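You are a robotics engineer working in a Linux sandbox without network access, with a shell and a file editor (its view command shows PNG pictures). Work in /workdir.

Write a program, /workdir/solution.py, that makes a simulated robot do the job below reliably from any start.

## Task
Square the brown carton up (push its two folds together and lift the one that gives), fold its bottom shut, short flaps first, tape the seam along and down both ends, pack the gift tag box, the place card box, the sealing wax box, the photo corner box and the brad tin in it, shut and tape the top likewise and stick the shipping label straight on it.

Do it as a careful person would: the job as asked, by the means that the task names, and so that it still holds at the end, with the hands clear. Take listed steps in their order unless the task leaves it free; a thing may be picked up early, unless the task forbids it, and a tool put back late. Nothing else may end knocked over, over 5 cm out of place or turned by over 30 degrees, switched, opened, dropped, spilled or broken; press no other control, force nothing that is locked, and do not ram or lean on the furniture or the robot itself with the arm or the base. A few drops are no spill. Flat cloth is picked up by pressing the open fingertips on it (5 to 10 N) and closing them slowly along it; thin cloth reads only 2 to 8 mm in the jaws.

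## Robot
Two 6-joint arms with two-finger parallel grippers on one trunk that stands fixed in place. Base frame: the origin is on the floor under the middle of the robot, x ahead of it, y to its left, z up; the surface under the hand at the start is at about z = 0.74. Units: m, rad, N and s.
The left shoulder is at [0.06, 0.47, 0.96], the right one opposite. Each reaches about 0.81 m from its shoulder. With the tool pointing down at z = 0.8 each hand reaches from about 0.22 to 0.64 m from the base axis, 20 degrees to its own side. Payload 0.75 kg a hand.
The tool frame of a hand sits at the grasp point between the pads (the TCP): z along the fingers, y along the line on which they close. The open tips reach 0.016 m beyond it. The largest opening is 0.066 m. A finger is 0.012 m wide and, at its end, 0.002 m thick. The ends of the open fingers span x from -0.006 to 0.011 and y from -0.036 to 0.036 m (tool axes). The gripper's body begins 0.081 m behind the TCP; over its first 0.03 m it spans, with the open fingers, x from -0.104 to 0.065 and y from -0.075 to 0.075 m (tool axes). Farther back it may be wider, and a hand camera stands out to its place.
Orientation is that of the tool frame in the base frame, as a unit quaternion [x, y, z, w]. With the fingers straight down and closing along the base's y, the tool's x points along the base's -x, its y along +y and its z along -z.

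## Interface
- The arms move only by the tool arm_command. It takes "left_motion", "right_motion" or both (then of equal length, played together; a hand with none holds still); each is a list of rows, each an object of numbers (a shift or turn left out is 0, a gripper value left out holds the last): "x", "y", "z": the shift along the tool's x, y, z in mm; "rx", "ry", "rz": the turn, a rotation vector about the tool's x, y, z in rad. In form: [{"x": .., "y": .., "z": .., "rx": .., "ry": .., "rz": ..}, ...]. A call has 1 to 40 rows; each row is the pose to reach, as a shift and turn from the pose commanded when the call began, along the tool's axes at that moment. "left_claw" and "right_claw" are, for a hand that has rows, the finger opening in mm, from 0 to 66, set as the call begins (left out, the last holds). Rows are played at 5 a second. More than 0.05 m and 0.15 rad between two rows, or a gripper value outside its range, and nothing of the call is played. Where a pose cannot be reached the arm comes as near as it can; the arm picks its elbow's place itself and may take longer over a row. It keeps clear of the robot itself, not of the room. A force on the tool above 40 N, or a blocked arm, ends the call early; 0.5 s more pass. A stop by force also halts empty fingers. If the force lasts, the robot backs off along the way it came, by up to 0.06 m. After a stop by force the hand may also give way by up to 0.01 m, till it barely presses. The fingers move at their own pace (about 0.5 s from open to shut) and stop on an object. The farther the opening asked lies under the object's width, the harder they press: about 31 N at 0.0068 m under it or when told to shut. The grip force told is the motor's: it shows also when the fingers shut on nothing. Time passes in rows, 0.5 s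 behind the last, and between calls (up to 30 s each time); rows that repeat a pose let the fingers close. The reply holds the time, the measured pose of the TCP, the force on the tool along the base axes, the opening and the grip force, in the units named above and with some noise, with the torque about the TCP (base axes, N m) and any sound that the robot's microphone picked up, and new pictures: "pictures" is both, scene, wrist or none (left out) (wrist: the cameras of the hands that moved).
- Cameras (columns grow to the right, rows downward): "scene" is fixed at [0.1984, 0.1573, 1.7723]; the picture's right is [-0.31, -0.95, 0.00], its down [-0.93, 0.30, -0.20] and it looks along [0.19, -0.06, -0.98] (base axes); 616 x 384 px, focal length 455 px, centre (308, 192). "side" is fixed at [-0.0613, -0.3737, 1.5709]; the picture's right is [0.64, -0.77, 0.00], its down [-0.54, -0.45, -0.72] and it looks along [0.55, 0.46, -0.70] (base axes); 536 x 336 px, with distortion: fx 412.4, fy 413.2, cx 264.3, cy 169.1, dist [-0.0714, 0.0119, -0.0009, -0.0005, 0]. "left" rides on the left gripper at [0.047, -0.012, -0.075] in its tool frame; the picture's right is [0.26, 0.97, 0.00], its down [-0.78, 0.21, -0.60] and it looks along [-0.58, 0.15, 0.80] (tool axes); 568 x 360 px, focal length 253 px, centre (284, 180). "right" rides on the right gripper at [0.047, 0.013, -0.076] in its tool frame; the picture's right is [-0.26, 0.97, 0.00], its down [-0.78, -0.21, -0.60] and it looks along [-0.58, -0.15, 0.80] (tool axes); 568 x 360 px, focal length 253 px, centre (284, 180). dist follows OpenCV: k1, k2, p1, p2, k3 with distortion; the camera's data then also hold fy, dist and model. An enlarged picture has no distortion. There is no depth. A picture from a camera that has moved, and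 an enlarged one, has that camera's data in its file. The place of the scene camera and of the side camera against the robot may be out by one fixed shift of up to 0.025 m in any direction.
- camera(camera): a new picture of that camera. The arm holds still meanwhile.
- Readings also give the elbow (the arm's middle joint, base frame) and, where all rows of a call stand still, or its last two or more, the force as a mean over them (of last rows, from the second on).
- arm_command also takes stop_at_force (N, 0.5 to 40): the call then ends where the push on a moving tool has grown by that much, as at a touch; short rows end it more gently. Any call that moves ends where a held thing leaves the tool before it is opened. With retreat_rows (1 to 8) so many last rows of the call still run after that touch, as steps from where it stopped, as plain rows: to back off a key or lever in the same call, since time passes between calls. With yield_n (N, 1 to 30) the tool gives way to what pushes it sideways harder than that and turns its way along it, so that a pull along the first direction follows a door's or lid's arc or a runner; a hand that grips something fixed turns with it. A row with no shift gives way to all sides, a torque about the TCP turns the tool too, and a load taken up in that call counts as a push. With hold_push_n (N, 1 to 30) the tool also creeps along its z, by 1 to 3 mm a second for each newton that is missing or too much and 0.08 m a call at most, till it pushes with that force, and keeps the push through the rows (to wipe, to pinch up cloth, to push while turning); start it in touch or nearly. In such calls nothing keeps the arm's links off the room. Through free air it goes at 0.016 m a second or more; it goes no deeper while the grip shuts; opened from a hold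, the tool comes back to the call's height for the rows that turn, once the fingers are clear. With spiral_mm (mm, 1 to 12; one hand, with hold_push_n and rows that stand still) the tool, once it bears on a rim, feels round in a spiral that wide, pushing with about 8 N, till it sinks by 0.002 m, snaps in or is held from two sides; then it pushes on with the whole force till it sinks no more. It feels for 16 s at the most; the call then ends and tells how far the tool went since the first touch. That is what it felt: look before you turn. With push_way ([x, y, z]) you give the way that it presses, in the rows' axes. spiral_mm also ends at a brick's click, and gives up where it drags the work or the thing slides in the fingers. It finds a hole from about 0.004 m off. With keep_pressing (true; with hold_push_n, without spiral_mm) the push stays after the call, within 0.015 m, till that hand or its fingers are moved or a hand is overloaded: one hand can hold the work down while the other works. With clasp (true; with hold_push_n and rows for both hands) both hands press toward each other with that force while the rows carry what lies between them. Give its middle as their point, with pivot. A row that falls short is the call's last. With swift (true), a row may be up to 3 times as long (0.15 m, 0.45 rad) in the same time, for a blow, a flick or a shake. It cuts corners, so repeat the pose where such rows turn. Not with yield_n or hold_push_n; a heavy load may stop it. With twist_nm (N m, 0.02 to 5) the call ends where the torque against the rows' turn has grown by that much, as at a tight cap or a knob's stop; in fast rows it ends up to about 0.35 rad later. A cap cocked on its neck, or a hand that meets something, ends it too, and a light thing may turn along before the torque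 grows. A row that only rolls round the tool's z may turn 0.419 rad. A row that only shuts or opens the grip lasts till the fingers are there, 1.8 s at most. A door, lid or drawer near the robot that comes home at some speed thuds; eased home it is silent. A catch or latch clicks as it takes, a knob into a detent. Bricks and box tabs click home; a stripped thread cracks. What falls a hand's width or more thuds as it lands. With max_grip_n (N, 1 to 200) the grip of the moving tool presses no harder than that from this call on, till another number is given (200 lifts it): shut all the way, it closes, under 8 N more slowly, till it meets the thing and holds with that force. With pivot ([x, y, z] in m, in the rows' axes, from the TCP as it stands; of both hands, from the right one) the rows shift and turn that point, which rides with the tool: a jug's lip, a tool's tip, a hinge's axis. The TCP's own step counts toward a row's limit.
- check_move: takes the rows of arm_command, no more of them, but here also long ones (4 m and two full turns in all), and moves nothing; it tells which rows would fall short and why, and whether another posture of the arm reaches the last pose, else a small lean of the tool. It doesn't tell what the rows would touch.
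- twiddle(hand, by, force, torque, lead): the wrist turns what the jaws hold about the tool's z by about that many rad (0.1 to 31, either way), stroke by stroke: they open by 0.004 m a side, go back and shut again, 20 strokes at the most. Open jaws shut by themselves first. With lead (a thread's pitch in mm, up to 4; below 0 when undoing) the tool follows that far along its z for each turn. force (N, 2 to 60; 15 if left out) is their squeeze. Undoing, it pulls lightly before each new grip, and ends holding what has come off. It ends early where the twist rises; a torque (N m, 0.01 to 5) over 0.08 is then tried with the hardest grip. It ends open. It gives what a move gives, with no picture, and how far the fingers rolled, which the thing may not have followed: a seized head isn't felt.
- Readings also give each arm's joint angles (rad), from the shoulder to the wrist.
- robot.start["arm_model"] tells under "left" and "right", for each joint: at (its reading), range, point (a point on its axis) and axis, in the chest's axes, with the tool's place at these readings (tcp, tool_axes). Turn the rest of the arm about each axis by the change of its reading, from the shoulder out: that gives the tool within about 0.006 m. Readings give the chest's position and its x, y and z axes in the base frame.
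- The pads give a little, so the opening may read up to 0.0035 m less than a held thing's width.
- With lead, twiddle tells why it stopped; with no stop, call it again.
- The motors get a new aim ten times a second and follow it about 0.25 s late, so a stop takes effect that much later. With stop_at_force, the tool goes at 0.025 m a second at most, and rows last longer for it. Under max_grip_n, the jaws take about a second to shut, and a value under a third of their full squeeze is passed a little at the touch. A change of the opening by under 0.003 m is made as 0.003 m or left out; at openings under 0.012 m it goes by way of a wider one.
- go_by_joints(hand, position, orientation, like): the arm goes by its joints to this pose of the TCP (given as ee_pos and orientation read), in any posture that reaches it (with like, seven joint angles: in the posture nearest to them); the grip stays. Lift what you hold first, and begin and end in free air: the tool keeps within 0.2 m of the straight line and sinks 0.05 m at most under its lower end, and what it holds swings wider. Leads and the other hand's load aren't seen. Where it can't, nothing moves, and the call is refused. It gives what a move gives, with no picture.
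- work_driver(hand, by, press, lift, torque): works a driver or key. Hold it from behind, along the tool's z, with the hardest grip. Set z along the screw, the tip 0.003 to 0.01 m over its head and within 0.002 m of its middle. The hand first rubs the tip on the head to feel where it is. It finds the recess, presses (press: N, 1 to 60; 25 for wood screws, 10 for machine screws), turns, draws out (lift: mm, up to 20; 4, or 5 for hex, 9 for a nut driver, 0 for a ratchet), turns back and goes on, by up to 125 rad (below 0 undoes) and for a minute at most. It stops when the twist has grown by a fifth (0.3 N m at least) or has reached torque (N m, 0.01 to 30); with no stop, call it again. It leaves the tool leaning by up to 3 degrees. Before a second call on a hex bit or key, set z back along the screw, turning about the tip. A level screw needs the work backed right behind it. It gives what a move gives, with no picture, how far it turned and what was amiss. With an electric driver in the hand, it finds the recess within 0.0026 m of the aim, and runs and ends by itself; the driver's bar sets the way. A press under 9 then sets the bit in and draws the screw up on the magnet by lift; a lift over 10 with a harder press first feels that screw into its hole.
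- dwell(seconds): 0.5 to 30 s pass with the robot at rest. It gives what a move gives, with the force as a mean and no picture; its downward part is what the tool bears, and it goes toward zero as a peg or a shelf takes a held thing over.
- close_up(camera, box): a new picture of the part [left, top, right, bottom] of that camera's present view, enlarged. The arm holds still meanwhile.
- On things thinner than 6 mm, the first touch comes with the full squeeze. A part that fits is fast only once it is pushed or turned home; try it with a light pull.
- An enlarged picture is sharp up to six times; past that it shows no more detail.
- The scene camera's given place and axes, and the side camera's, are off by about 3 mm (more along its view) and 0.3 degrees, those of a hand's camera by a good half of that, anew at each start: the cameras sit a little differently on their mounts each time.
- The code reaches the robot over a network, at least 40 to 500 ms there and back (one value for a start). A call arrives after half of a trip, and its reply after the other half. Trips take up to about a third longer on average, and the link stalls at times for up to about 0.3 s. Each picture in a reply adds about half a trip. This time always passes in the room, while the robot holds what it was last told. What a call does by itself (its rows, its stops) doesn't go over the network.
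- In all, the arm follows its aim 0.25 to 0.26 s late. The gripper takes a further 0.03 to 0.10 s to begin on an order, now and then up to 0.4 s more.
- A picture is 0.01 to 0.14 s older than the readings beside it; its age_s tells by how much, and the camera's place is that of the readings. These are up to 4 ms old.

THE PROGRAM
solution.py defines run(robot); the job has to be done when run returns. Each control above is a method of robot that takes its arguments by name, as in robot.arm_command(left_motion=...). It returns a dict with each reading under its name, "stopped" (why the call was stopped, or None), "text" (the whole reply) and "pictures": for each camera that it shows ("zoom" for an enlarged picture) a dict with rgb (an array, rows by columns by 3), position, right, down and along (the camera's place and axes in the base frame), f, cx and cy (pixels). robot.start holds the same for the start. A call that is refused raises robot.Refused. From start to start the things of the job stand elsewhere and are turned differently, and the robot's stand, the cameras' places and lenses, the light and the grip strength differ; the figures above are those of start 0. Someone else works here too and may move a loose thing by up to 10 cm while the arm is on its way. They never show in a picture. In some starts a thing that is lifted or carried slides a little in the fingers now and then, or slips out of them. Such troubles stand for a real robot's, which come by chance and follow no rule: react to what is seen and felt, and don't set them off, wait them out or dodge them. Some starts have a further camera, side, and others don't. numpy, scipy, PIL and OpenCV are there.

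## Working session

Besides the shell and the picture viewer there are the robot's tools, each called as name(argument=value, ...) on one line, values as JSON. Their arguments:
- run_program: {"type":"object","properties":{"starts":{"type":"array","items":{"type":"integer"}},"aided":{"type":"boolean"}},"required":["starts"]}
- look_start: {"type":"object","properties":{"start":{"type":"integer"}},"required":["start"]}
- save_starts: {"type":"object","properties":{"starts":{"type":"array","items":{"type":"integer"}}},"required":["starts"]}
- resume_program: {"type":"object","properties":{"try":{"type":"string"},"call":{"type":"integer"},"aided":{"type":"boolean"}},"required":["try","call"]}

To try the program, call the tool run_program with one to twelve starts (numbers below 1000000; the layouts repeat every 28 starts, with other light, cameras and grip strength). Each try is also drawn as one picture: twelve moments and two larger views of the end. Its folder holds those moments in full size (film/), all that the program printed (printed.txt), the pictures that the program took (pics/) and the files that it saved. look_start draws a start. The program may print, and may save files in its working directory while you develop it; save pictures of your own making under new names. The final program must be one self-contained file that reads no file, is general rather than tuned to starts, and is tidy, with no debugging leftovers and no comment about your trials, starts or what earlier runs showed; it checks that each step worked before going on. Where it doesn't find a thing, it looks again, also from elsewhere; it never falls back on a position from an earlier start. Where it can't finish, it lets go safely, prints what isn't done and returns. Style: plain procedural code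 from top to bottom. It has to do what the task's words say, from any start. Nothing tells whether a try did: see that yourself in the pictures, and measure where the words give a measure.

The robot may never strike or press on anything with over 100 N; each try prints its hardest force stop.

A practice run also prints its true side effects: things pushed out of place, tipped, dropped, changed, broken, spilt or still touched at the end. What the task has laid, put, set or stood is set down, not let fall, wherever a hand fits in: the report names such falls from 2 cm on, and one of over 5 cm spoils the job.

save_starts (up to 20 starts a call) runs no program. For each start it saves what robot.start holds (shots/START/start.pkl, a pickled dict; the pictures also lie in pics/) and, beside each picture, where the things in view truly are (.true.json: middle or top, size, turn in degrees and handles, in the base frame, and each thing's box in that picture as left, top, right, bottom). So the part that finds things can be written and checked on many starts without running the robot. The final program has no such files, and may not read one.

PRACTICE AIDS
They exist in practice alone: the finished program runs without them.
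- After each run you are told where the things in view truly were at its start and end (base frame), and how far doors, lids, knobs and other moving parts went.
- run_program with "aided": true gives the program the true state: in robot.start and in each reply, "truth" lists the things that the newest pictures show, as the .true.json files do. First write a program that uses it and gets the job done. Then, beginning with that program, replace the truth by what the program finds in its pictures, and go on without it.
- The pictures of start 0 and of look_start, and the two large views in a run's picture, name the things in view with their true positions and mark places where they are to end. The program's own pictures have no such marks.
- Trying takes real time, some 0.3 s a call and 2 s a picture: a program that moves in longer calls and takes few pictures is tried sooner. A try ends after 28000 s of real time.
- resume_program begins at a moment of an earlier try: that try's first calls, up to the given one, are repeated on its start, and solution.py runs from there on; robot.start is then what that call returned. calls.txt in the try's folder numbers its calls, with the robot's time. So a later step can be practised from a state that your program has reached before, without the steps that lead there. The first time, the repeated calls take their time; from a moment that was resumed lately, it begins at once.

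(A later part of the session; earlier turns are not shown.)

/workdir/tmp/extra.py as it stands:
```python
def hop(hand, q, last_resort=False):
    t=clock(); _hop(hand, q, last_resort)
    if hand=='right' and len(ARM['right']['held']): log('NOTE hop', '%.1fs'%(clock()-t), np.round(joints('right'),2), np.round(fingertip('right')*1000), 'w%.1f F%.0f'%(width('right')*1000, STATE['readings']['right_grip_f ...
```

View /workdir/tmp/a.png

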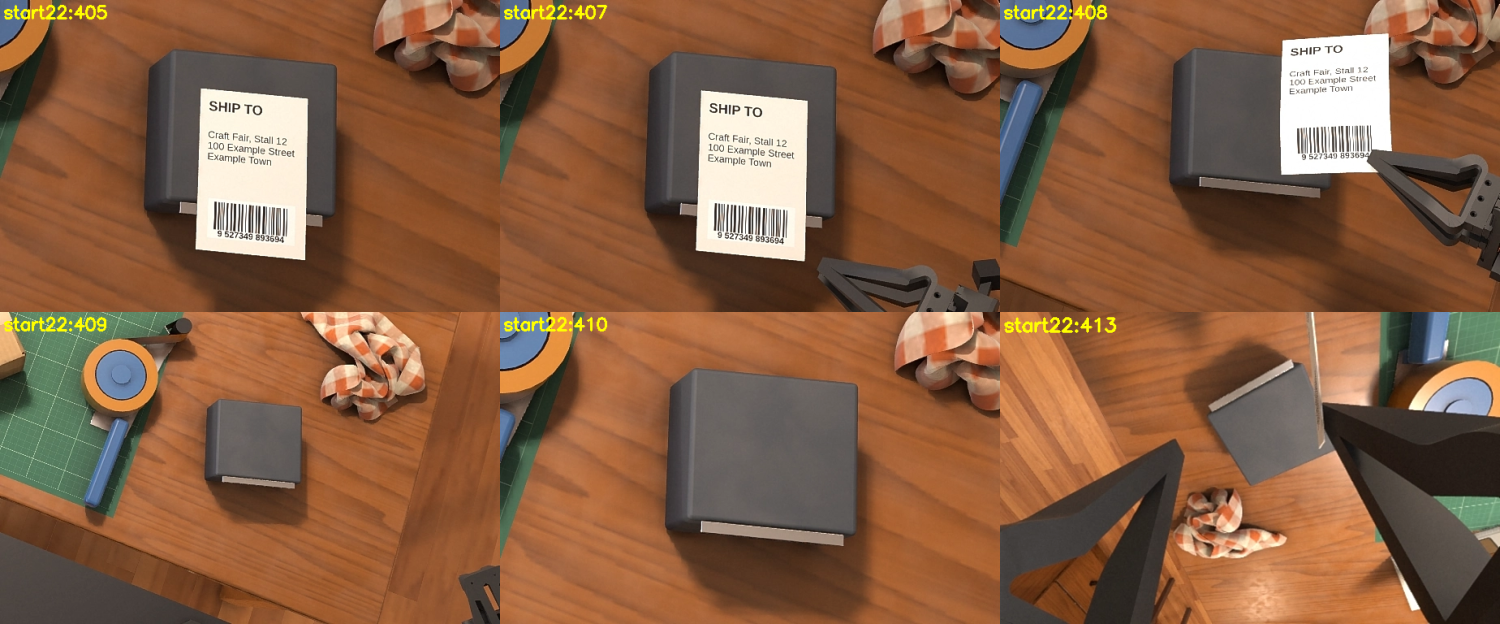

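```bash
cd /workdir; ls; ls src dev tmp | head -100; wc -l src/*.py; rm -f tmp/extra.py
```

```text
__pycache__
dev
lg
mc
mk
pics
runs
sh
shots
sm
solution.py
src
start0
tmp
dev:
__pycache__
dbg.py
e1.py
e2.py
ed.py
grid.py
lay.py
lib.py
lib0.py
mont.py
off.py
steps.py
vis.py

src:
p1_core.py
p2_motion.py
p3_camera.py
p4_seeing.py
p5_carton.py
p6_flaps.py
p7_taping.py
p8_packing.py
p9_run.py

tmp:
005_start13.fit
005_start5.fit
a.png
b.png
base.py
c1.py
c10.py
c2.py
c3.py
c4.py
c5.py
c6.py
c7.py
c8.py
c9.py
collect.py
collect2.py
e.py
e1.py
e2.py
extra.py
f1.py
f2.py
f3.py
f4.py
g1.py
g2.py
h1.py
hull.pkl
k1.py
k2.py
k3.py
l1.py
l2.py
l3.py
l4.py
m.png
m0.png
m12.png
m18.png
m6.png
p1.py
p2.py
p3.py
p4.py
p5.py
plan1.py
q1.py
q2.py
q3.py
q4.py
q5.py
q6.py
q7.py
s1.py
s2.py
t1.py
t2.py
t3.py
t4.py
t5.py
t6.py
t7.py
t8.py
tab.py
tab2.py
v.py
v19.pkl
v2.py
v8.pkl
w1.py
z0.png
z5.png
  195 src/p1_core.py
  353 src/p2_motion.py
  275 src/p3_camera.py
  317 src/p4_seeing.py
  312 src/p5_carton.py
   95 src/p6_flaps.py
  338 src/p7_taping.py
  209 src/p8_packing.py
   52 src/p9_run.py
 2146 total
```

```bash
cd /workdir; cat src/p8_packing.py
```

```text
# ------------------------------------------------------------------ packing

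# The things are stacked in the middle, where the short flaps don't reach when they are creased. For each: its place along
# and across the carton, the height of its underside when let go, how far from its middle it is held, and the hand's least tilt.
STACK = {'gift tag box': (-0.023, 0.012, 0.758, 0.025, 18), 'sealing wax box': (0.031, 0.009, 0.76, 0.028, 18),
         'place card box': (-0.003, 0.005, 0.783, 0.027, 10), 'photo corner box': (-0.002, -0.022, 0.811, 0.02, 0),
         'brad tin': (-0.002, 0.035, 0.811, 0, 0)}
GRIP_DEPTH, OVER_FLAPS = 0.012, 0.945


def picking_way(name):
    """The left hand comes down on a thing and lifts it higher than the carton's flaps. It tilts more for a thing that is far off."""
    spot, (length, breadth, height, _), (off, least) = SPOT[name], ITEMS[name], STACK[name][3:]
    turns = (0, -25, 25, -50, 50, -75, 75) if length == breadth else spot[2] + np.array([0, -180, 180])
    ways = [[tip(np.r_[spot[:2], z + height - GRIP_DEPTH] + off * heading(turn), tool(turn, tilt))
             for z in (TRAY_FLOOR + 0.08, TRAY_FLOOR, OVER_FLAPS)] for tilt in range(least, 31, 4) for turn in sorted(turns, key=abs)]
    return choose('left', ways, min(0.066, breadth + 0.016), (name, 'tray', 'table'), 0.04)


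def packing_way(spot, name, picking):
    """The left hand, tilted as it was in picking a thing up, lowers it into the carton, shifts it to its place and sets it down."""
    along, across, z, off, _ = STACK[name]
    tilt = np.arccos(np.clip(-picking[0][2, 2], -1, 1)) / DEG
    return [tip(at(spot, shift, across + off, level + ITEMS[name][2] - GRIP_DEPTH), tool(spot[2] - 90, tilt))
            for shift, level in ((0, OVER_FLAPS), (0, z + 0.03), (along, z + 0.022), (along, z))]


def make_room(names):
    """See that the carton stands where the left hand reaches into it, but is not in its way at the things."""
    pickings = {name: picking_way(name) for name in names}
    hands = np.vstack([apply(way[1], hand_points('left', 0.066)) for way in pickings.values()])

    def margins(spot):
        return ([ease('left', packing_way(spot, name, way)[::3])[0] for name, way in pickings.items()]
                + [4 * floor_room(spot), 2 * (spot[0] - STATE['mat'][0] + 0.18), 0.25 - 0.005 * abs(spot[2] - 90),
                   5 * distance(hands, spot, LENGTH / 2, BREADTH / 2, 0.915) - 0.02, spare('left', drag_way([spot]), 0.04, ('carton',))])

    if min(margins(SPOT['carton'][:3])) < 0.03:
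        starts = [(x, SPOT['tray'][1] - y, 90) for x in (0.36, 0.4) for y in (0.26, 0.29, 0.32, 0.36)]
        drag_to(best_plan(margins, starts, [0.02, 0.02, 6]))


def holds(name):
    return abs(width('left') - ITEMS[name][1] + 0.001) < 0.005


def pack_one(name):
    """Put one thing into the carton. Tells whether it got there."""
    breadth = ITEMS[name][1]
    over, down, up = STATE['picking'] = picking_way(name)
    approach('left', STATE['picking'], min(0.066, breadth + 0.016))
    if not still_in_view(name, 'left'):
        return False
    go(0.015, left=down)
    settle('left')
    if not blocked('left'):
        jaws(left=0)
    if holds(name):
        go(0.02, left=up)
    if not holds(name):
        jaws(left=0.066)
        go(left=up)
        return False
    del BLOCKS[name]
    ARM['left']['held'] = apply(inverse(down) @ placed(SPOT[name]), shape_of(name)[0][0][1])
    see_carton()
    over, *down = way = packing_way(SPOT['carton'], name, STATE['picking'])
    approach('left', way)
    if holds(name):
        go(0.015, left=down)
        settle('left')
    packed = holds(name)
    ARM['left']['held'] = np.zeros((0, 3))
    jaws(left=min(0.066, breadth + 0.008))
    go(0.02, left=way[-2::-1] if packed else over)
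    return packed


def put_thing_back():
    name = STATE['to pack'][0]
    over, down, up = STATE['picking']
    approach('left', [up, down])
    go(0.015, left=down)
    ARM['left']['held'] = np.zeros((0, 3))
    jaws(left=min(0.066, ITEMS[name][1] + 0.016))
    go(left=up)


def pack():
    left = STATE.setdefault('to pack', list(STACK))
    for _ in range(len(left) + 6):
        park()
        look_for(left[0])
        make_room(left)
        if pack_one(left[0]):
            left.pop(0)
        if not left:
            park()
            return see_carton()
    raise Failed(f'the {left[0]} could not be packed')


# ------------------------------------------------------------------ the label

def pinching(spot, z, turn, tilt, roll=0, back=0.0):
    """The right hand's fingertips above and below the near right corner of a label at this spot and height."""
    corner = apply(placed(spot, z), [-0.048 - 0.002 * (turn > 80), -0.022, 0])
    return tip(corner - back * heading(spot[2] + turn), tool(spot[2] + turn, tilt, roll - 90))


def label_place(spot):
    return np.r_[at(spot, 0, -0.015, 0)[:2], spot[2] - 180]


def laying_way(place, turn, flip):
    """The label comes down with its hanging end held up, and is levelled as it lands. Then the open fingers are drawn off it."""
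    return [pinching(place, on_top(place, 0, 0, up)[2], turn, 65, flip + roll, back) for up, roll, back in
            ((0.12, 0, 0), (0.08, -25, 0), (0.045, -20, 0), (0.025, -10, 0), (0.008, 0, 0), (0.012, 0, 0.05), (0.1, 0, 0.06))]


def dab(spot, along, across):
    """The left hand's fingertips on the label."""
    return tip(on_top(spot, along, across - 0.015, 0.002), tool(spot[2] + 146, 40))


def peeling_ways(spot):
    """Ways to pinch the label and draw it off its feeder, by the fingers' angle to its length, the hand's roll and its tilt."""
    drawn = np.r_[spot[:2] + 0.02 * heading(spot[2])[:2], spot[2]]
    stations = (spot, 0.1, 0.035), (spot, 0, 0.032), (spot, 0, 0), (spot, 0.02, 0), (drawn, 0.06, 0), (drawn, 0.2, 0)
    return {(turn, flip, tilt): [pinching(place, LABEL_HEIGHT + up, turn, tilt, flip, back) for place, up, back in stations]
            for flip in (0, 180) for turn in (65, 75, 85) for tilt in (70, 65, 60)}


def peel_label():
    """Take the label off its feeder. Gives the angle between the fingers and the label's length, and the hand's roll."""
    for _ in range(4):
        look_for('label')
        spot = SPOT['label']
        ways = peeling_ways(spot)
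        STATE['peels'] = STATE.get('peels', 0) + 1
        way = choose('right', ways.values(), 0.02, ('feeder',), 0.08 * STATE['peels'] - 0.01)
        approach('right', way, 0.02)
        go(0.02, right=way[1])
        settle('right')
        if blocked('right'):
            raise Failed('something is in the way beside the label')
        look_for('label', reach=0.03, swing=8)
        if apart(SPOT['label'], spot) > 0.008:
            go(right=way[0])
        else:
            go(0.008, right=way[2])
            settle('right')
            jaws(right=0)
            go(0.01, right=way[3:])
            if find('label', look_at(around(spot, 0.1, LABEL_HEIGHT), 0), spot)[1] < LABEL_MATCH:
                hanging = corners((-0.057, 0.057), (-0.038, 0.038), (-0.03, 0))
                ARM['right']['held'] = apply(inverse(way[2]) @ placed(spot, LABEL_HEIGHT), hanging)
                return next(key[:2] for key, option in ways.items() if option is way)
        park('right')
    raise Failed('the label could not be taken')


def lay_label(turn, flip):
    """Lay the label on the carton. The left hand holds it there while the right one lets go."""
    spot = see_carton()
    over, *down, out, away = way = laying_way(label_place(spot), turn, flip)
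    approach('right', way)
    if not still_there(0.03):
        raise Failed('the carton has been moved')
    expect_carton('upright', spot)
    go(0.02, right=down[0])
    settle('right')
    ARM['right']['held'] = np.zeros((0, 3))
    go(0.006, right=down[1:])
    hold = dab(spot, -0.025, 0.015)
    approach('left', [shifted(hold, 0.06 * Z + 0.04 * Y), hold], 0)
    press('left', hold, 8)
    jaws(right=0.012)
    go(0.005, right=out)
    go(right=away)
    park('right')
    rise('left', by=0.02)


def smooth_label():
    """Press the label down from its middle outward."""
    spot = SPOT['carton']
    if gap(aim('left'), dab(spot, 0, 0))[0] > 0.08:
        spot = see_carton()
        approach('left', [shifted(dab(spot, 0, 0), up * Z) for up in (0.06, 0)], 0)
    for along, across in [(0, 0)] + [(along, across) for along in (-0.022, 0.022, -0.046, 0.046) for across in (0.026, -0.026)]:
        press('left', dab(spot, along, across), 6)
        rise('left', by=0.02)
    rise('left', by=0.06)
    park()


def stick_label():
    if 'pinch' not in STATE:
        STATE['pinch'] = peel_label()
    if len(ARM['right']['held']):
        lay_label(*STATE['pinch'])
    smooth_label()
    place = label_place(see_carton())
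    seen, match = find('stuck label', look_at(around(place, 0.12, 0.85), 0), place, 0.04, 24)
    if match < LABEL_MATCH or abs(seen[2] - place[2]) > 5:
        STATE['doubts'].append('the label does not seem to be straight on the carton')
```

```bash
cd /workdir; cat src/p2_motion.py
```

```text
# ------------------------------------------------------------------ the arms

STATE = {}      # the robot, its newest readings and the scene camera
ARM = {}        # for each hand: calibration, aim, command and what it bears
BLOCKS = {}     # for each thing, the boxes that the hands keep clear of

HOME = np.array([-0.85, -0.3, 2.0, 0.0, 1.25, 0.0])
STIFFNESS = np.array([110, 106, 150, 30, 60, 20.])
# A joint's lag in degrees: constant, per N m of weight, friction, and friction per N m.
LAG = np.array([[0.05, 0, 0.15, 0], [0.2, 0.1, 0.5, 0.068], [0.15, 0.025, 0.4, 0.016],
                [0, 0.2, 0.2, 0], [0, 0.2, 0.22, 0], [0, 0, 0.25, 0]])
LAG_SPREAD = np.array([[0.1, 0, 0.05, 0], [0.2, 0.06, 0.1, 0.015], [0.2, 0.04, 0.1, 0.01],
                       [0.15, 0.2, 0.08, 0], [0.15, 0.2, 0.08, 0], [0.2, 0, 0.1, 0]])
FINGERTIP = np.array([0, 0, 0.016])
NO_FORCE = (FINGERTIP, np.zeros(3))


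def call(control, **arguments):
    reply = getattr(STATE['robot'], control)(**arguments)
    STATE['readings'].update(reply)
    return reply


def joints(hand):
    return np.delete(STATE['readings'][hand + '_joint angles'], 2)


def width(hand):
    return STATE['readings'][hand + '_width']


def actual(hand):
    """Where the tool truly is: the joint readings, put right by the calibration."""
    return forward(hand, joints(hand) + ARM[hand]['offset'])


def fingertip(hand):
    return apply(actual(hand), FINGERTIP)


def aim(hand):
    return forward(hand, ARM[hand]['q'])


def begin(robot):
    STATE.update(robot=robot, readings=dict(robot.start), doubts=[])
    for hand in SIDE:
        q = joints(hand)
        ARM[hand] = dict(offset=np.zeros(6), q=q, way=np.zeros(6), bias=np.zeros(6), lag=LAG.copy(), seen=[],
                         command=nominal(hand, q), load=NO_FORCE, push=NO_FORCE, held=np.zeros((0, 3)), opening=0.066)
    BLOCKS['table'] = [((0.9, 0, 0), 0.8, 2.0, TABLE)]
    BLOCKS['trunk'] = [((-0.2, 0, 0), 0.37, 0.62, 0.833)] + [((*s[:2], 0), 0.075, 0.075, 1.0) for s in SHOULDER.values()]


def distance(points, spot, a, b, top):
    """The least distance of the points from a box that stands at a spot, with this half length, half width and top."""
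    p = (points - [spot[0], spot[1], top]) @ rot(Z, spot[2] * DEG)
    d = np.c_[np.abs(p[:, 0]) - a, np.abs(p[:, 1]) - b, p[:, 2]]
    return (np.linalg.norm(np.maximum(d, 0), axis=1) + np.minimum(d.max(1), 0)).min()


def clearance(points, skip=()):
    """The least distance of the points from the known things."""
    return min(distance(points, *box) for name, boxes in BLOCKS.items() if name not in skip for box in boxes)


def room(hand, poses, opening=None, skip=()):
    """The least clearance of a hand, with what it holds, over these poses."""
    points = np.vstack([hand_points(hand, ARM[hand]['opening'] if opening is None else opening), ARM[hand]['held']])
    return clearance(np.vstack([apply(T, points) for T in poses]), skip)


def sag(hand, way):
    """How far the fingertips sink for each metre that they are held back while pushing this way."""
    points, axes, T = links(hand, ARM[hand]['q'])
    levers = np.cross(axes, apply(T, FINGERTIP) - points)
    give = levers.T @ (levers @ way / STIFFNESS)
    return give[2] / (give @ way)


def torques(hand, q):
    """The joint torques from the arm's own weight, and those from what the hand bears and pushes."""
    points, axes, T = links(hand, q)

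    def of(p, force):
        return np.einsum('ij,ij->i', np.cross(p - points, force), axes)

    own = (of(points[0] + 0.7 * (points[2] - points[0]), -7.8 * Z) * [1, 1, 0, 0, 0, 0]
           + of((points[2] + points[3]) / 2, -10.9 * Z) * [1, 1, 1, 0, 0, 0] + of(apply(T, [-0.013, 0, -0.115]), -11 * Z))
    return own, sum(of(apply(T, p), -force) for p, force in (ARM[hand]['load'], ARM[hand]['push']))


def lag_terms(hand):
    arm = ARM[hand]
    own, outer = torques(hand, arm['q'])
    return np.c_[np.ones(6), own, -arm['way'], -arm['way'] * np.abs(own + outer)], outer / STIFFNESS


def command_for(hand, q):
    """Take q as the new aim and give the joint angles to ask for, allowing for sag, friction and pushing."""
    arm = ARM[hand]
    arm['way'] = np.clip(arm['way'] + (q - arm['q']) / (0.25 * DEG), -1, 1)
    arm['q'] = q
    terms, give = lag_terms(hand)
    return q - arm['offset'] - (terms * arm['lag']).sum(1) * DEG - give + arm['bias']


def learn_lag(hand, before, asked):
    """Refit the lag of the joints that have just made a free move."""
    arm = ARM[hand]
    if arm['push'][1].any():
        return
    q = joints(hand)
    terms, give = lag_terms(hand)
    error = (q - asked - give) / DEG
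    usable = (np.abs(q - before) > 0.7 * DEG) & (np.abs(arm['way']) > 0.99) & (np.abs(error - (terms * arm['lag']).sum(1)) < 1.5)
    usable[[3, 5]] &= abs(q[4]) > 0.3
    arm['seen'] = arm['seen'][-99:] + [(terms * usable[:, None], error * usable)]
    weight = 4 * 0.97 ** np.arange(len(arm['seen']))[::-1]
    for j in range(6):
        A = np.array([t[j] for t, _ in arm['seen']])
        left = (np.array([e[j] for _, e in arm['seen']]) - A @ LAG[j]) * weight
        A = A * LAG_SPREAD[j] * weight[:, None]
        arm['lag'][j] = LAG[j] + LAG_SPREAD[j] * np.linalg.solve(A.T @ A + np.eye(4), A.T @ left)


def push(hand, force, at=FINGERTIP):
    """From the next move on, the hand presses with this force at this point of the tool."""
    ARM[hand]['push'] = (np.asarray(at, float), np.asarray(force, float))


def hop(hand, q, last_resort=False):
    """Go to these joint angles in one move by the joints."""
    arm = ARM[hand]
    kept, before = dict(arm), joints(hand)
    arm['bias'] = np.zeros(6)
    asked = np.clip(command_for(hand, q), LIMITS[:, 0] + 0.01, LIMITS[:, 1] - 0.01)
    T = nominal(hand, asked)
    try:
        reply = call('go_by_joints', hand=hand, position=T[:3, 3].tolist(), like=np.insert(asked, 2, 0).tolist(),
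                     orientation=Rotation.from_matrix(T[:3, :3]).as_quat().tolist())
    except STATE['robot'].Refused:
        arm.update(kept)
        if np.abs(q - arm['q']).max() < 0.3:
            if last_resort:
                raise Failed(f'the {hand} arm found no way') from None
            return play({hand: np.linspace(arm['q'], q, 5)[1:]})
        hop(hand, (arm['q'] + q) / 2, last_resort)
        return hop(hand, q, last_resort)
    arm['command'] = T
    if reply['stopped']:
        halted(hand)
        if 'held thing' not in reply['stopped']:
            raise Failed(reply['stopped'])
        return hop(hand, q, last_resort)
    learn_lag(hand, before, asked)


def halted(hand):
    """After a stop, the aim is where the arm has come to."""
    q = joints(hand)
    ARM[hand].update(q=q + ARM[hand]['offset'], way=np.zeros(6), command=nominal(hand, q))


def travel(hand, goal, skip=()):
    """Go to these joint angles through free air, raising the arm on the way as far as it needs."""
    start = ARM[hand]['q']
    ways = []
    for lift in (0, 0.15, 0.3, 0.5, 0.7):
        up = np.array([0, lift, 0, 0, 0, 0])
        stops = [start, start - up, goal - up, goal] if lift else [start, goal]
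        path = np.vstack([np.linspace(a, b, int(np.abs(b - a).max() / 0.08) + 2) for a, b in zip(stops, stops[1:])])
        free = room(hand, [forward(hand, q) for q in path], skip=skip)
        ways.append((free - 0.01 * lift, stops))
        if free > min(0.04, room(hand, [aim(hand), forward(hand, goal)], skip=skip) - 0.004):
            break
    stops = max(ways, key=lambda way: way[0])[1]
    for a, b in zip(stops, stops[1:]):
        for q in np.linspace(a, b, int(np.abs(b - a).max() / 1.8) + 2)[1:]:
            hop(hand, q)


def play(paths, hold=0, **options):
    """Follow joint paths of equal length by rows, with one hand or both."""
    paths = {hand: list(path) + [path[-1]] * hold for hand, path in paths.items()}
    before = {hand: joints(hand) for hand in paths}
    rows = {hand: [ARM[hand]['command']] for hand in paths}
    count = len(next(iter(paths.values())))
    for i in range(count):
        asked = {hand: command_for(hand, path[i]) for hand, path in paths.items()}
        ends = {hand: nominal(hand, q) for hand, q in asked.items()}
        n = 1 + int(max(np.max(np.divide(gap(rows[hand][-1], T), (0.048, 0.145))) for hand, T in ends.items()))
        for hand, T in ends.items():
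            rows[hand] += [between(rows[hand][-1], T, (k + 1) / n) for k in range(n)]
    for first in range(1, len(next(iter(rows.values()))), 40):
        motions = {}
        for hand in paths:
            steps = [inverse(ARM[hand]['command']) @ T for T in rows[hand][first:first + 40]]
            motions[hand + '_motion'] = [dict(zip(('x', 'y', 'z', 'rx', 'ry', 'rz'),
                                                  np.r_[1000 * D[:3, 3], turn_of(D[:3, :3])].tolist())) for D in steps]
        reply = call('arm_command', **motions, **options)
        for hand in paths:
            ARM[hand]['command'] = rows[hand][first:first + 40][-1]
        STATE['sounds'] = STATE.get('sounds', '') + ' '.join(s for s in reply['text'].split('\n') if s.startswith('heard'))
        if reply['stopped'] or 'short by' in reply['text']:
            return carry_on(paths, reply['stopped'], options)
    for hand in paths:
        learn_lag(hand, before[hand], asked[hand])


def carry_on(paths, stopped, options):
    """After a call has ended early: give up if a hand met something, else take up the paths again."""
    for hand in paths:
        halted(hand)
    if stopped and 'held thing' not in stopped:
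        for hand in paths:
            push(hand, np.zeros(3))
            hop(hand, ARM[hand]['q'], True)
        raise Failed(stopped)
    apart = sum(np.array([np.add(*gap(aim(hand), forward(hand, q))) for q in path]) for hand, path in paths.items())
    nearest_row = min(int(np.argmin(apart)) + 1, len(apart) - 1)
    for hand, path in paths.items():
        hop(hand, path[nearest_row], True)
    if nearest_row + 1 < len(apart):
        play({hand: path[nearest_row + 1:] for hand, path in paths.items()}, **options)


def trace(starts, ways, step=0.03, turn=0.1):
    """Joint paths, in time with each other, along straight lines through the poses of each hand."""
    count = max(len(way) for way in ways.values())
    ways = {hand: [forward(hand, starts[hand])] + list(way) + [way[-1]] * (count - len(way)) for hand, way in ways.items()}
    paths = {hand: [starts[hand]] for hand in ways}
    for i in range(count):
        n = 1 + int(max(np.max(np.divide(gap(way[i], way[i + 1]), (step, turn))) for way in ways.values()) - 1e-3)
        for hand, way in ways.items():
            for k in range(n):
                paths[hand].append(nearest(hand, between(way[i], way[i + 1], (k + 1) / n), paths[hand][-1]))
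    return {hand: np.array(path[1:]) for hand, path in paths.items()}


def go(step=0.03, turn=0.1, hold=0, **ways):
    """Move the named hands along straight lines to a pose, or through a list of poses."""
    ways = {hand: [way] if isinstance(way, np.ndarray) else way for hand, way in ways.items()}
    paths = trace({hand: ARM[hand]['q'] for hand in ways}, ways, step, turn)
    for hand, path in paths.items():
        if min(slack(q - ARM[hand]['offset']) for q in path) < 0:
            raise Failed(f'a joint of the {hand} arm would come to its end')
    play(paths, hold)


def together(stations):
    """Turn a list of {hand: pose} into {hand: list of poses}."""
    return {hand: [station[hand] for station in stations] for hand in stations[0]}


def ease(hand, way):
    """The best posture to begin this way in, and how well the arm gets through it: below 0, it doesn't."""
    stretch = 6 * (0.598 - max(np.linalg.norm(wrist_of(T) - SHOULDER[hand]) for T in way))
    options = []
    for start in postures(hand, way[0]):
        try:
            path = trace({hand: start}, {hand: way}, 0.06, 0.25)[hand]
        except Failed:
            break
        score = min(min(slack(q - ARM[hand]['offset']) for q in path) - 0.04, np.abs(path[:, 4]).min() - 0.15, stretch, 0.25)
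        options.append((score - 0.003 * np.abs(start - ARM[hand]['q']).max(), start))
    return max(options, key=lambda option: option[0], default=(min(stretch, -0.04), None))


def spare(hand, way, opening=None, skip=()):
    """How much a hand has to spare on this way, in its joints and in room: below 0, it doesn't get through."""
    return min(ease(hand, way)[0], 8 * room(hand, way, opening, skip))


def choose(hand, ways, opening=None, skip=(), enough=0.08):
    """The first of these ways that the hand has enough to spare on, else the best of them."""
    rated = []
    for way in ways:
        rated.append((spare(hand, way, opening, skip), way))
        if rated[-1][0] >= enough:
            break
    return max(rated, key=lambda option: option[0])[1]


def best_plan(margins, starts, steps):
    """The values that leave the most to spare in all the margins, searched from the best of the starts."""
    def tightness(x):
        return np.log(np.exp(-np.clip(margins(x), -2, 2) / 0.02).sum())

    start = np.array(min(starts, key=tightness), float)
    simplex = start + np.vstack([np.zeros(len(steps)), np.diag(steps)])
    return minimize(tightness, start, method='Nelder-Mead', options=dict(initial_simplex=simplex, maxfev=25 * len(steps))).x


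def approach(hand, way, opening=None, skip=()):
    """Travel to the first of these poses, in a posture from which the others can be reached."""
    start = ease(hand, way)[1]
    if start is None:
        raise Failed(f'the {hand} hand cannot reach {np.round(way[0][:3, 3], 2)}')
    travel(hand, start, skip)
    if opening is not None:
        jaws(**{hand: opening})


def blocked(hand):
    """Whether the hand has come to rest on something on its way down."""
    return actual(hand)[2, 3] - aim(hand)[2, 3] > 0.009


def settle(*hands):
    """Take out what is left between aim and actual place."""
    for _ in range(3):
        off = [hand for hand in hands if gap(actual(hand), aim(hand))[0] > 0.0015 and not blocked(hand)]
        if not off:
            return
        for hand in off:
            arm = ARM[hand]
            error = arm['q'] - joints(hand) - arm['offset']
            error = np.clip(error, -DEG, DEG) * (np.abs(error) > 0.1 * DEG)
            arm['bias'] = arm['bias'] + error
            arm['way'] = np.where(error != 0, np.sign(error), arm['way'])
        play({hand: [ARM[hand]['q']] for hand in off})


def let_down(step, **goals):
    """Come down to these poses; the last few millimetres by the shoulders alone, which stop the most exactly."""
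    levers = {hand: np.linalg.norm((T[:3, 3] - SHOULDER[hand])[:2]) for hand, T in goals.items()}
    for hand, lever in levers.items():
        ARM[hand]['bias'] = ARM[hand]['bias'] - np.eye(6)[1] * 0.003 / lever
    go(step, **goals)
    for _ in range(3):
        over = {hand: (fingertip(hand) - apply(T, FINGERTIP))[2] for hand, T in goals.items()}
        high = [hand for hand in goals if over[hand] > 0.0006]
        if not high:
            return
        for hand in high:
            ARM[hand]['bias'] = ARM[hand]['bias'] + np.eye(6)[1] * min(over[hand], 0.005) / levers[hand]
        play({hand: [ARM[hand]['q']] for hand in high})


def jaws(**openings):
    """Set the named hands' openings, in m."""
    for hand, opening in openings.items():
        ARM[hand]['opening'] = opening
    play({hand: [ARM[hand]['q']] for hand in openings}, 2, **{hand + '_claw': 1000 * w for hand, w in openings.items()})


def park(*hands):
    for hand in hands or SIDE:
        if np.abs(ARM[hand]['q'] - HOME).max() > 0.01:
            travel(hand, HOME)
```

```bash
cd /workdir; cat src/p4_seeing.py src/p9_run.py
```

```text
# ------------------------------------------------------------------ seeing

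SPOT = {}       # for each thing, where it was last seen: x, y and turn in degrees
PALETTE = dict(grey=(0.04, -0.08), card=(0.26, -0.4), wood=(0.53, -0.63), orange=(0.45, -1.0), mat=(-0.35, -0.27),
               green=(-0.17, -0.36), pink=(0.21, -0.03), red=(0.85, -0.2), blue=(-0.22, 0.24))
# For each thing to pack: length, width, height and the colours of its box.
ITEMS = {'place card box': (0.095, 0.055, 0.03, 'pink red'), 'gift tag box': (0.09, 0.052, 0.028, 'green mat'),
         'sealing wax box': (0.1, 0.04, 0.024, 'red'), 'photo corner box': (0.06, 0.045, 0.026, 'blue'),
         'brad tin': (0.046, 0.046, 0.022, 'card wood orange')}
TRAY_FLOOR, LABEL_HEIGHT, GUN_MIDDLE = 0.745, 0.815, 0.769
LABEL_MATCH = 0.48      # more than for other things, as the empty feeder matches in part
LENGTH, BREADTH, HEIGHT, FLAP = 0.227, 0.153, 0.096, (0.076, 0.072)
# For each way the carton rests: the turn of its axes (length, breadth, toward the open end) and its middle's height.
STANCES = {'lying': (rot(X, -np.pi / 2), TABLE + BREADTH / 2 + 0.001), 'inverted': (np.eye(3), 0.864), 'upright': (np.eye(3), 0.791)}


def share(picture, names):
    """For each pixel, how far it has one of the named colours, from 0 to 1."""
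    if 'shares' not in picture:
        red, blue, light = colours(picture)
        far = np.array([(red - r) ** 2 + (blue - b) ** 2 for r, b in PALETTE.values()])
        weight = np.exp((far.min(0) - far) / 0.015)
        lit = np.clip((light - 3.2) / 0.4, 0, 1)
        shares = picture['shares'] = dict(zip(PALETTE, weight / weight.sum(0) * lit))
        bright = np.clip((light - 4.75) / 0.3, 0, 1)
        shares['white'] = shares['grey'] * bright
        shares['dark'] = 1 - lit + (shares['grey'] + shares['pink']) * (1 - bright)
        shares['pink'] = shares['pink'] * bright
    return sum(picture['shares'][name] for name in names.split())


def clue(picture, names):
    """For each pixel: 1 where it has one of these colours, -1 where it hasn't, 0 where the robot may hide it."""
    return 2 * share(picture, names) - 1 + (0 if 'dark' in names else share(picture, 'dark'))


def paint(picture, parts):
    """An image of which part shows where. A part is (number, points of a convex body); later ones cover earlier ones."""
    image = np.zeros(picture['rgb'].shape[:2], np.uint8)
    for number, points in parts:
        cv2.fillConvexPoly(image, cv2.convexHull(np.round(16 * project(picture, points)).astype(np.int32)), number, shift=4)
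    return image


def agreement(picture, parts, clues):
    """How well the parts agree with the clues, one for each number: in sum, and as a mean from -1 to 1."""
    image = paint(picture, parts)
    u, v, w, h = cv2.boundingRect(image)
    image = image[v:v + h, u:u + w]
    total = sum(float(field[v:v + h, u:u + w][image == k + 1].sum()) for k, field in enumerate(clues))
    return total, total / max(np.count_nonzero(image), 1)


def climb(score, x, steps, rounds=5):
    """Search from x for the highest score, in ever finer steps."""
    x = np.array(x, float)
    best = score(x)
    for moves in (np.diag(steps)[np.flatnonzero(steps)] / 2 ** k for k in range(rounds)):
        for _ in range(15):
            start = x
            for move in list(moves) + [None]:
                for trial in [2 * x - start] if move is None else [x + move, x - move]:
                    value = score(trial)
                    if value > best:
                        best, x = value, trial
                        break
            if x is start:
                break
    return x


def on_plane(picture, pixels, z):
    """The points at this height that show at these pixels."""
    C = picture['pose']
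    d = ((np.asarray(pixels) - picture['centre']) / picture['f']) @ C[:3, :2].T + C[:3, 2]
    return C[:3, 3] + d * (z - C[2, 3]) / np.minimum(d[..., 2:], -0.01)


def scan(picture, model, clues, guess, reach, turns):
    """The place within reach of the guess, and the turn, at which a model agrees best with the clues."""
    found = []
    small = [cv2.resize(field.astype(np.float32), None, fx=0.5, fy=0.5, interpolation=cv2.INTER_AREA) for field in clues]
    z = np.mean(model(guess)[-1][1][:, 2])
    middle = on_plane(picture, np.array(picture['rgb'].shape[1::-1]) / 2, z)
    for turn in turns:
        image = paint(picture, model(np.r_[middle[:2], guess[2] + turn, guess[3:]]))[::2, ::2]
        u, v, w, h = cv2.boundingRect(image)
        anchor = np.clip((project(picture, middle) / 2 - [u, v]).astype(int), 0, [w - 1, h - 1])
        score = sum(cv2.filter2D(field, -1, (image[v:v + h, u:u + w] == k + 1).astype(np.float32), anchor=tuple(anchor.tolist()),
                                 borderType=cv2.BORDER_CONSTANT) for k, field in enumerate(small))
        spots = on_plane(picture, 2 * np.stack(np.indices(score.shape)[::-1], -1), z)[..., :2]
        score[np.linalg.norm(spots - guess[:2], axis=2) > reach] = -1e9
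        found.append((score.max(), np.r_[spots.reshape(-1, 2)[score.argmax()], guess[2] + turn, guess[3:]]))
    return max(found, key=lambda option: option[0])[1]


def disc(x, y, radius, heights):
    return np.array([[x + radius * np.cos(a), y + radius * np.sin(a), z] for a in np.arange(16) * np.pi / 8 for z in heights])


def shape_of(name):
    """A thing's parts in its own frame, and the colours that they show in."""
    if name == 'tape gun':
        return [(1, corners((-0.19, -0.062), (-0.037, -0.017), (0.757, 0.781))), (2, disc(0, 0, 0.053, (0.748, 0.797))),
                (1, disc(0, 0, 0.037, (0.798,)))], ['blue', 'orange wood card']
    if name == 'label':
        return [(1, corners((-0.025, 0.08), (-0.052, 0.052), (LABEL_HEIGHT,))),
                (2, corners((-0.057, 0.057), (-0.038, 0.038), (LABEL_HEIGHT,)))], ['dark', 'white']
    if name == 'stuck label':
        top = STANCES['upright'][1] + HEIGHT / 2 + 0.002
        return [(1, corners((-0.07, 0.07), (-0.051, 0.051), (top,))),
                (2, corners((-0.057, 0.057), (-0.038, 0.038), (top,)))], ['card wood orange', 'white']
    if name == 'tray':
        return [(1, corners((-0.145, 0.145), (-0.1, 0.1), (TABLE, 0.751)))], ['card white pink red blue green']
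    length, breadth, height, paints = ITEMS[name]
    a, b, top = length / 2, breadth / 2, TRAY_FLOOR + height
    if length == breadth:
        return [(1, disc(0, 0, a + 0.003, (top,))), (2, disc(0, 0, a - 0.0055, (top,)))], [paints, 'white']
    return [(1, corners((-a, a), (-b, b), (TRAY_FLOOR, top))),
            (2, corners((0.0065 - a, a - 0.0065), (0.0065 - b, b - 0.0065), (top,)))], [paints, 'white']


def find(name, picture, guess, reach=0.0, swing=0):
    """Where a thing is in a picture, within reach and swing of the guess, and how well it matches there."""
    parts, paints = shape_of(name)
    hiding = carton_parts(STATE['stance'], SPOT['carton']) if name in ITEMS and picture['camera'] == 'scene' and 'carton' in SPOT else []
    clues = [clue(picture, names) * (paint(picture, hiding) == 0) for names in paints]

    def model(spot):
        return [(number, apply(placed(spot), points)) for number, points in parts]

    if reach:
        guess = scan(picture, model, clues, np.array(guess, float), reach, np.arange(-swing, swing + 1, 8))
    spot = climb(lambda x: agreement(picture, model(x), clues)[0], guess, [0.004, 0.004, 4 * (name != 'brad tin')])
    return spot, agreement(picture, model(spot), clues)[1]


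def around(spot, reach, top=0.8):
    return corners(spot[0] + np.array([-reach, reach]), spot[1] + np.array([-reach, reach]), (TABLE, top))


def part_of(spot, x, y, a, b, top, turn=0):
    """A box to keep clear of, given in the frame of a thing."""
    return (*apply(placed(spot), [x, y, 0])[:2], spot[2] + turn), a, b, top


def remember(name, spot):
    SPOT[name] = np.array(spot, float)
    if name == 'tape gun':
        BLOCKS[name] = [part_of(spot, 0, 0, 0.052, 0.022, 0.802, turn) for turn in (0, 45, 90, 135)] + [
            part_of(spot, -0.126, -0.027, 0.066, 0.012, 0.784), part_of(spot, 0.075, -0.043, 0.045, 0.03, 0.798)]
    elif name == 'label':
        BLOCKS['feeder'] = [part_of(spot, 0.026, 0, 0.062, 0.062, LABEL_HEIGHT)]
    elif name == 'tray':
        BLOCKS[name] = [part_of(spot, 0, 0, 0.145, 0.1, 0.752)]
    else:
        length, breadth, height, _ = ITEMS[name]
        BLOCKS[name] = [part_of(spot, 0, 0, length / 2, breadth / 2, TRAY_FLOOR + height)]


def look_down(spot):
    """A picture of the table round a spot, from the camera of the hand on that side."""
    hand = 'left' if spot[1] > 0 else 'right'
    turn = bearing(np.r_[spot[:2], 0] - SHOULDER[hand])
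    if len(ARM[hand]['held']):
        return CAMERA['scene']['whole']
    approach(hand, choose(hand, [[tip(np.r_[spot[:2], 0.97] - back * heading(turn), tool(turn, tilt))]
                                 for back, tilt in ((0.02, -10), (0.06, 0), (0.12, 15))], 0.066), 0.066)
    return take(hand)


def look_for(name, guess=None, reach=0.13, swing=40):
    """Find a thing with the scene camera, first widely, then close up; if need be with the hands away, and then with a hand's camera."""
    guess = SPOT[name] if guess is None else guess
    body, enough = np.vstack([points for _, points in shape_of(name)[0]]), LABEL_MATCH if name == 'label' else 0.3
    for wider in (0, 0.1):
        spot = find(name, look_at(around(guess, reach + wider + np.abs(body[:, :2]).max() / 2), 0), guess, reach + wider, swing)[0]
        spot, match = find(name, look_at(apply(placed(spot), body), 0.04), spot, 0.03, 8)
        if match > enough:
            return remember(name, spot)
        park(*[hand for hand in SIDE if not len(ARM[hand]['held'])])
    for step in (0, 0), (0, 0.08), (0, -0.08), (0.08, 0), (-0.08, 0):
        spot = find(name, look_down(np.add(guess[:2], step)), guess, reach + 0.05, swing)[0]
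        spot, match = find(name, look_down(spot), spot, 0.03, 16)
        if match > enough:
            return remember(name, spot)
    raise Failed(f'the {name} is not to be seen')


def apart(a, b):
    """How far two spots are from each other, a degree counting as 2 mm."""
    return np.linalg.norm(np.subtract(a[:2], b[:2])) + 0.002 * abs(a[2] - b[2])


def still_in_view(name, hand):
    """From over a thing, see whether it has stayed where it was: with the hand's camera or, in doubt, the scene camera."""
    before = SPOT[name]
    for look in (lambda: take(hand), lambda: look_at(around(before, 0.1), 0)):
        spot, match = find(name, look(), before)
        along, across, _ = np.abs(apply(inverse(placed(before)), np.r_[spot[:2], 0]))
        if match > 0.15 and along < 0.012 and across < 0.005 and abs(spot[2] - before[2]) < 8:
            return True
    return False


def find_leaflet():
    """Keep clear of the leaflet that stands on the far side of the mat: all that is white there."""
    mat = STATE['mat']
    picture = CAMERA['scene']['whole']
    spots = corners(mat[0] + np.arange(0.05, 0.3, 0.005), mat[1] + np.arange(-0.24, 0.24, 0.005), (TABLE,))
    white = spots[sample(picture, ndimage.minimum_filter(share(picture, 'white'), 3), spots) > 0.5]
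    if len(white) < 50:
        return
    near, turn = max((np.percentile((white[:, :2] - mat) @ heading(t)[:2], 0.5), t) for t in range(-30, 31, 3))
    BLOCKS['leaflet'] = [part_of((*mat, turn), near + 0.1 + 0.3 * rise, 0, 0.1, 0.22, TABLE + rise + 0.09) for rise in (0, 0.09, 0.18)]


def carton_parts(stance, x):
    """The carton's panels. x holds its spot, the angle between its walls and how far each flap of the open end is shut."""
    if stance == 'flat':
        return [(1, apply(placed(x), corners((-0.185, 0.185), (-0.123, 0.123), (TABLE, TABLE + 0.009))))]
    axes, middle = STANCES[stance]
    side = BREADTH * heading(min(x[3], 91) if stance == 'lying' else x[3])
    ring = np.array([-LENGTH * X - side, LENGTH * X - side, LENGTH * X + side, -LENGTH * X + side]) / 2
    T = placed(x, middle - (stance == 'lying') * (BREADTH - side[1]) / 2) @ pose([0, 0, 0], axes)
    panels = []
    for k in range(4):
        edge = ring[[k, (k + 1) % 4]]
        inward = np.cross(Z, unit(edge[1] - edge[0]))
        hinge = edge + 0.004 * unit(edge[1] - edge[0]) * [[1], [-1]]
        panels.append(np.vstack([edge + HEIGHT / 2 * Z, edge - HEIGHT / 2 * Z]))
        for end, angle in ((1, x[4 + k] * DEG), (-1, np.pi / 2 * STATE['taped'])):
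            out = FLAP[k % 2] * (end * Z * np.cos(angle) + inward * np.sin(angle))
            panels.append(np.vstack([hinge, hinge + out]) + end * HEIGHT / 2 * Z)
    return [(1, apply(T, panel)) for panel in panels]


def card_clue(picture):
    """Where a picture shows the carton. Before the mat, all that is brown is taken for it."""
    mat = paint(picture, [(1, corners(*[m + np.array([0.01 - s / 2, s / 2 - 0.01]) for m, s in zip(STATE['mat'], MAT_SIZE)], (TABLE,)))])
    others = paint(picture, [(1, apply(placed(spot), corners((-a - 0.004, a + 0.004), (-b - 0.004, b + 0.004), (TABLE, top))))
                             for name in ('tray', 'tape gun') for spot, a, b, top in BLOCKS.get(name, [])])
    first = CAMERA['scene']['whole']
    behind = sample(first, share(first, 'card'), on_plane(picture, np.stack(np.indices(mat.shape)[::-1], -1), TABLE))
    brown = np.where(mat, share(picture, 'card wood orange'), share(picture, 'card') * (1 - behind) - 0.4 * share(picture, 'wood'))
    return brown * (others == 0) - share(picture, 'mat green blue') - 0.5 * share(picture, 'white')


def fit_carton(pictures, stance, guess, reach, swing):
    """The carton's spot, wall angle and flap angles in these pictures, and how well it matches there: as a mean and in sum."""
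    clues = [[card_clue(picture)] for picture in pictures]
    area = sum(np.count_nonzero(paint(picture, carton_parts(stance, guess))) for picture in pictures)
    spread = np.array([10] + [20] * 4)

    def score(x):
        if abs(x[2] - guess[2]) > swing + 15:
            return -np.inf
        parts = carton_parts(stance, x)
        seen = sum(agreement(picture, parts, fields)[0] for picture, fields in zip(pictures, clues))
        return seen / area - 0.002 * np.sum(((x - guess)[3:] / spread) ** 2)

    x = guess
    if reach:
        x = scan(pictures[0], lambda y: carton_parts(stance, y), clues[0], guess, reach, np.arange(-swing, swing + 1, 6))
    x = climb(score, x, [0.008, 0.008, 4] + [0] * 5, 2)
    x = climb(score, x, [0.004, 0.004, 2] + [8 * (stance != 'flat')] * 5, 4)
    total, match = agreement(pictures[0], carton_parts(stance, x), clues[0])
    return x, match, total


def at(spot, along, across, z):
    """A point given along the carton (to the left), across it (away from the robot) and by its height."""
    return np.r_[spot[:2], z] + along * heading(spot[2]) + across * heading(spot[2] - 90)


def expect_carton(stance, spot, flaps=None, wall=90):
    """Note how the carton rests. Its flaps count from the right-hand wall's end on: long, short, long, short."""
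    SPOT['carton'] = np.r_[spot[:3], wall, SPOT['carton'][4:] if flaps is None else flaps]
    STATE['stance'] = stance
    body = apply(inverse(placed(spot)), np.vstack([points for _, points in carton_parts(stance, SPOT['carton'])]))
    low, high = body.min(0), body.max(0)
    BLOCKS['carton'] = [part_of(spot, *(low + high)[:2] / 2, *(high - low)[:2] / 2, high[2])]


def see_carton(reach=0.12, swing=18, walls=()):
    """Find the carton near where it is expected. Gives its spot, its walls' angle and its flaps' angles."""
    stance, guess = STATE['stance'], SPOT['carton']
    for wider in (0, 0.1):
        picture = look_at(around(guess, 0.14 + reach / 2 + wider, BLOCKS['carton'][0][3]), 0)
        seen, match, _ = max((fit_carton([picture], stance, np.r_[guess[:3], wall, guess[4:]], reach + wider, swing + 300 * wider)
                              for wall in walls or guess[3:4]), key=lambda fit: fit[2])
        if np.linalg.norm((seen - guess)[:2]) > 0.04:
            picture = look_at(around(seen, 0.18, BLOCKS['carton'][0][3]), 0)
            seen, match, _ = fit_carton([picture], stance, np.r_[seen[:4], guess[4:]], 0, 0)
        if match > 0.35:
            expect_carton(stance, seen, wall=seen[3])
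            return seen
        park(*[hand for hand in SIDE if not len(ARM[hand]['held'])])
    raise Failed('the carton is not to be seen')


def look_round():
    """Find all the things of the job."""
    x, y = STATE['mat']
    STATE['taped'] = False
    look_for('tape gun', (x, y - 0.28, 0), 0.2)
    look_for('label', (x - 0.05, y - 0.45, 0), 0.2, 56)
    picture = look_at(around((x - 0.03, y + 0.35), 0.2), 0)
    for name in ITEMS:
        remember(name, find(name, picture, (x - 0.03, y + 0.35, 0), 0.22, 40)[0])
    remember('tray', find('tray', picture, np.r_[np.median([SPOT[name][:2] for name in ITEMS], 0), 0], 0.08, 16)[0])
    find_leaflet()
    BLOCKS.pop('unknown', None)
    expect_carton('flat', (x - 0.04, y, 90), np.zeros(4))
    see_carton(0.2, 42)


# ------------------------------------------------------------------ the job

STEPS = [(calibrate, 'calibrating'), (look_round, 'finding the things'), (square_up, 'squaring the carton up'),
         (stand_on_top, 'standing it on its top'), (fold_shut, 'folding its bottom shut'), (lay_strip, 'taping its bottom from one end'),
         (turn_round, 'turning it round'), (lay_strip, 'taping its bottom from the other end'), (stand_upright, 'standing it upright'),
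         (pack, 'packing it'), (fold_shut, 'folding its top shut'), (lay_strip, 'taping its top from one end'),
         (turn_round, 'turning it round'), (lay_strip, 'taping its top from the other end'), (stick_label, 'sticking the label on')]


def let_go():
    """After a mishap: stop pressing, put down what the hands hold, and take them away."""
    for hand in SIDE:
        push(hand, np.zeros(3))
        halted(hand)
    for hand in 'right', 'left':
        if len(ARM[hand]['held']):
            rise(hand, by=0.06)
            if hand == 'left':
                put_thing_back()
            elif 'pinch' not in STATE:
                put_gun_back()
        elif gap(aim(hand), forward(hand, HOME))[0] > 0.05:
            jaws(**{hand: min(width(hand) + 0.02, 0.066)})
            rise(hand, by=np.clip(1 - aim(hand)[2, 3], 0.02, 0.14))
        park(hand)


def attempt(step):
    """Do a step. Gives the reason if it fails."""
    try:
        step()
    except Exception as why:
        return str(why) or type(why).__name__


def run(robot):
    begin(robot)
    for number, (step, _) in enumerate(STEPS):
        for _ in range(6):
            trouble = attempt(step)
            if not trouble:
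                break
            for _ in range(3):
                if not attempt(let_go):
                    break
        else:
            print(f'Stopped, as {trouble}. Not done: ' + ', '.join(name for _, name in STEPS[number:]) + '.')
            break
    for doubt in STATE['doubts']:
        print(f'Perhaps not done: {doubt}.')
```

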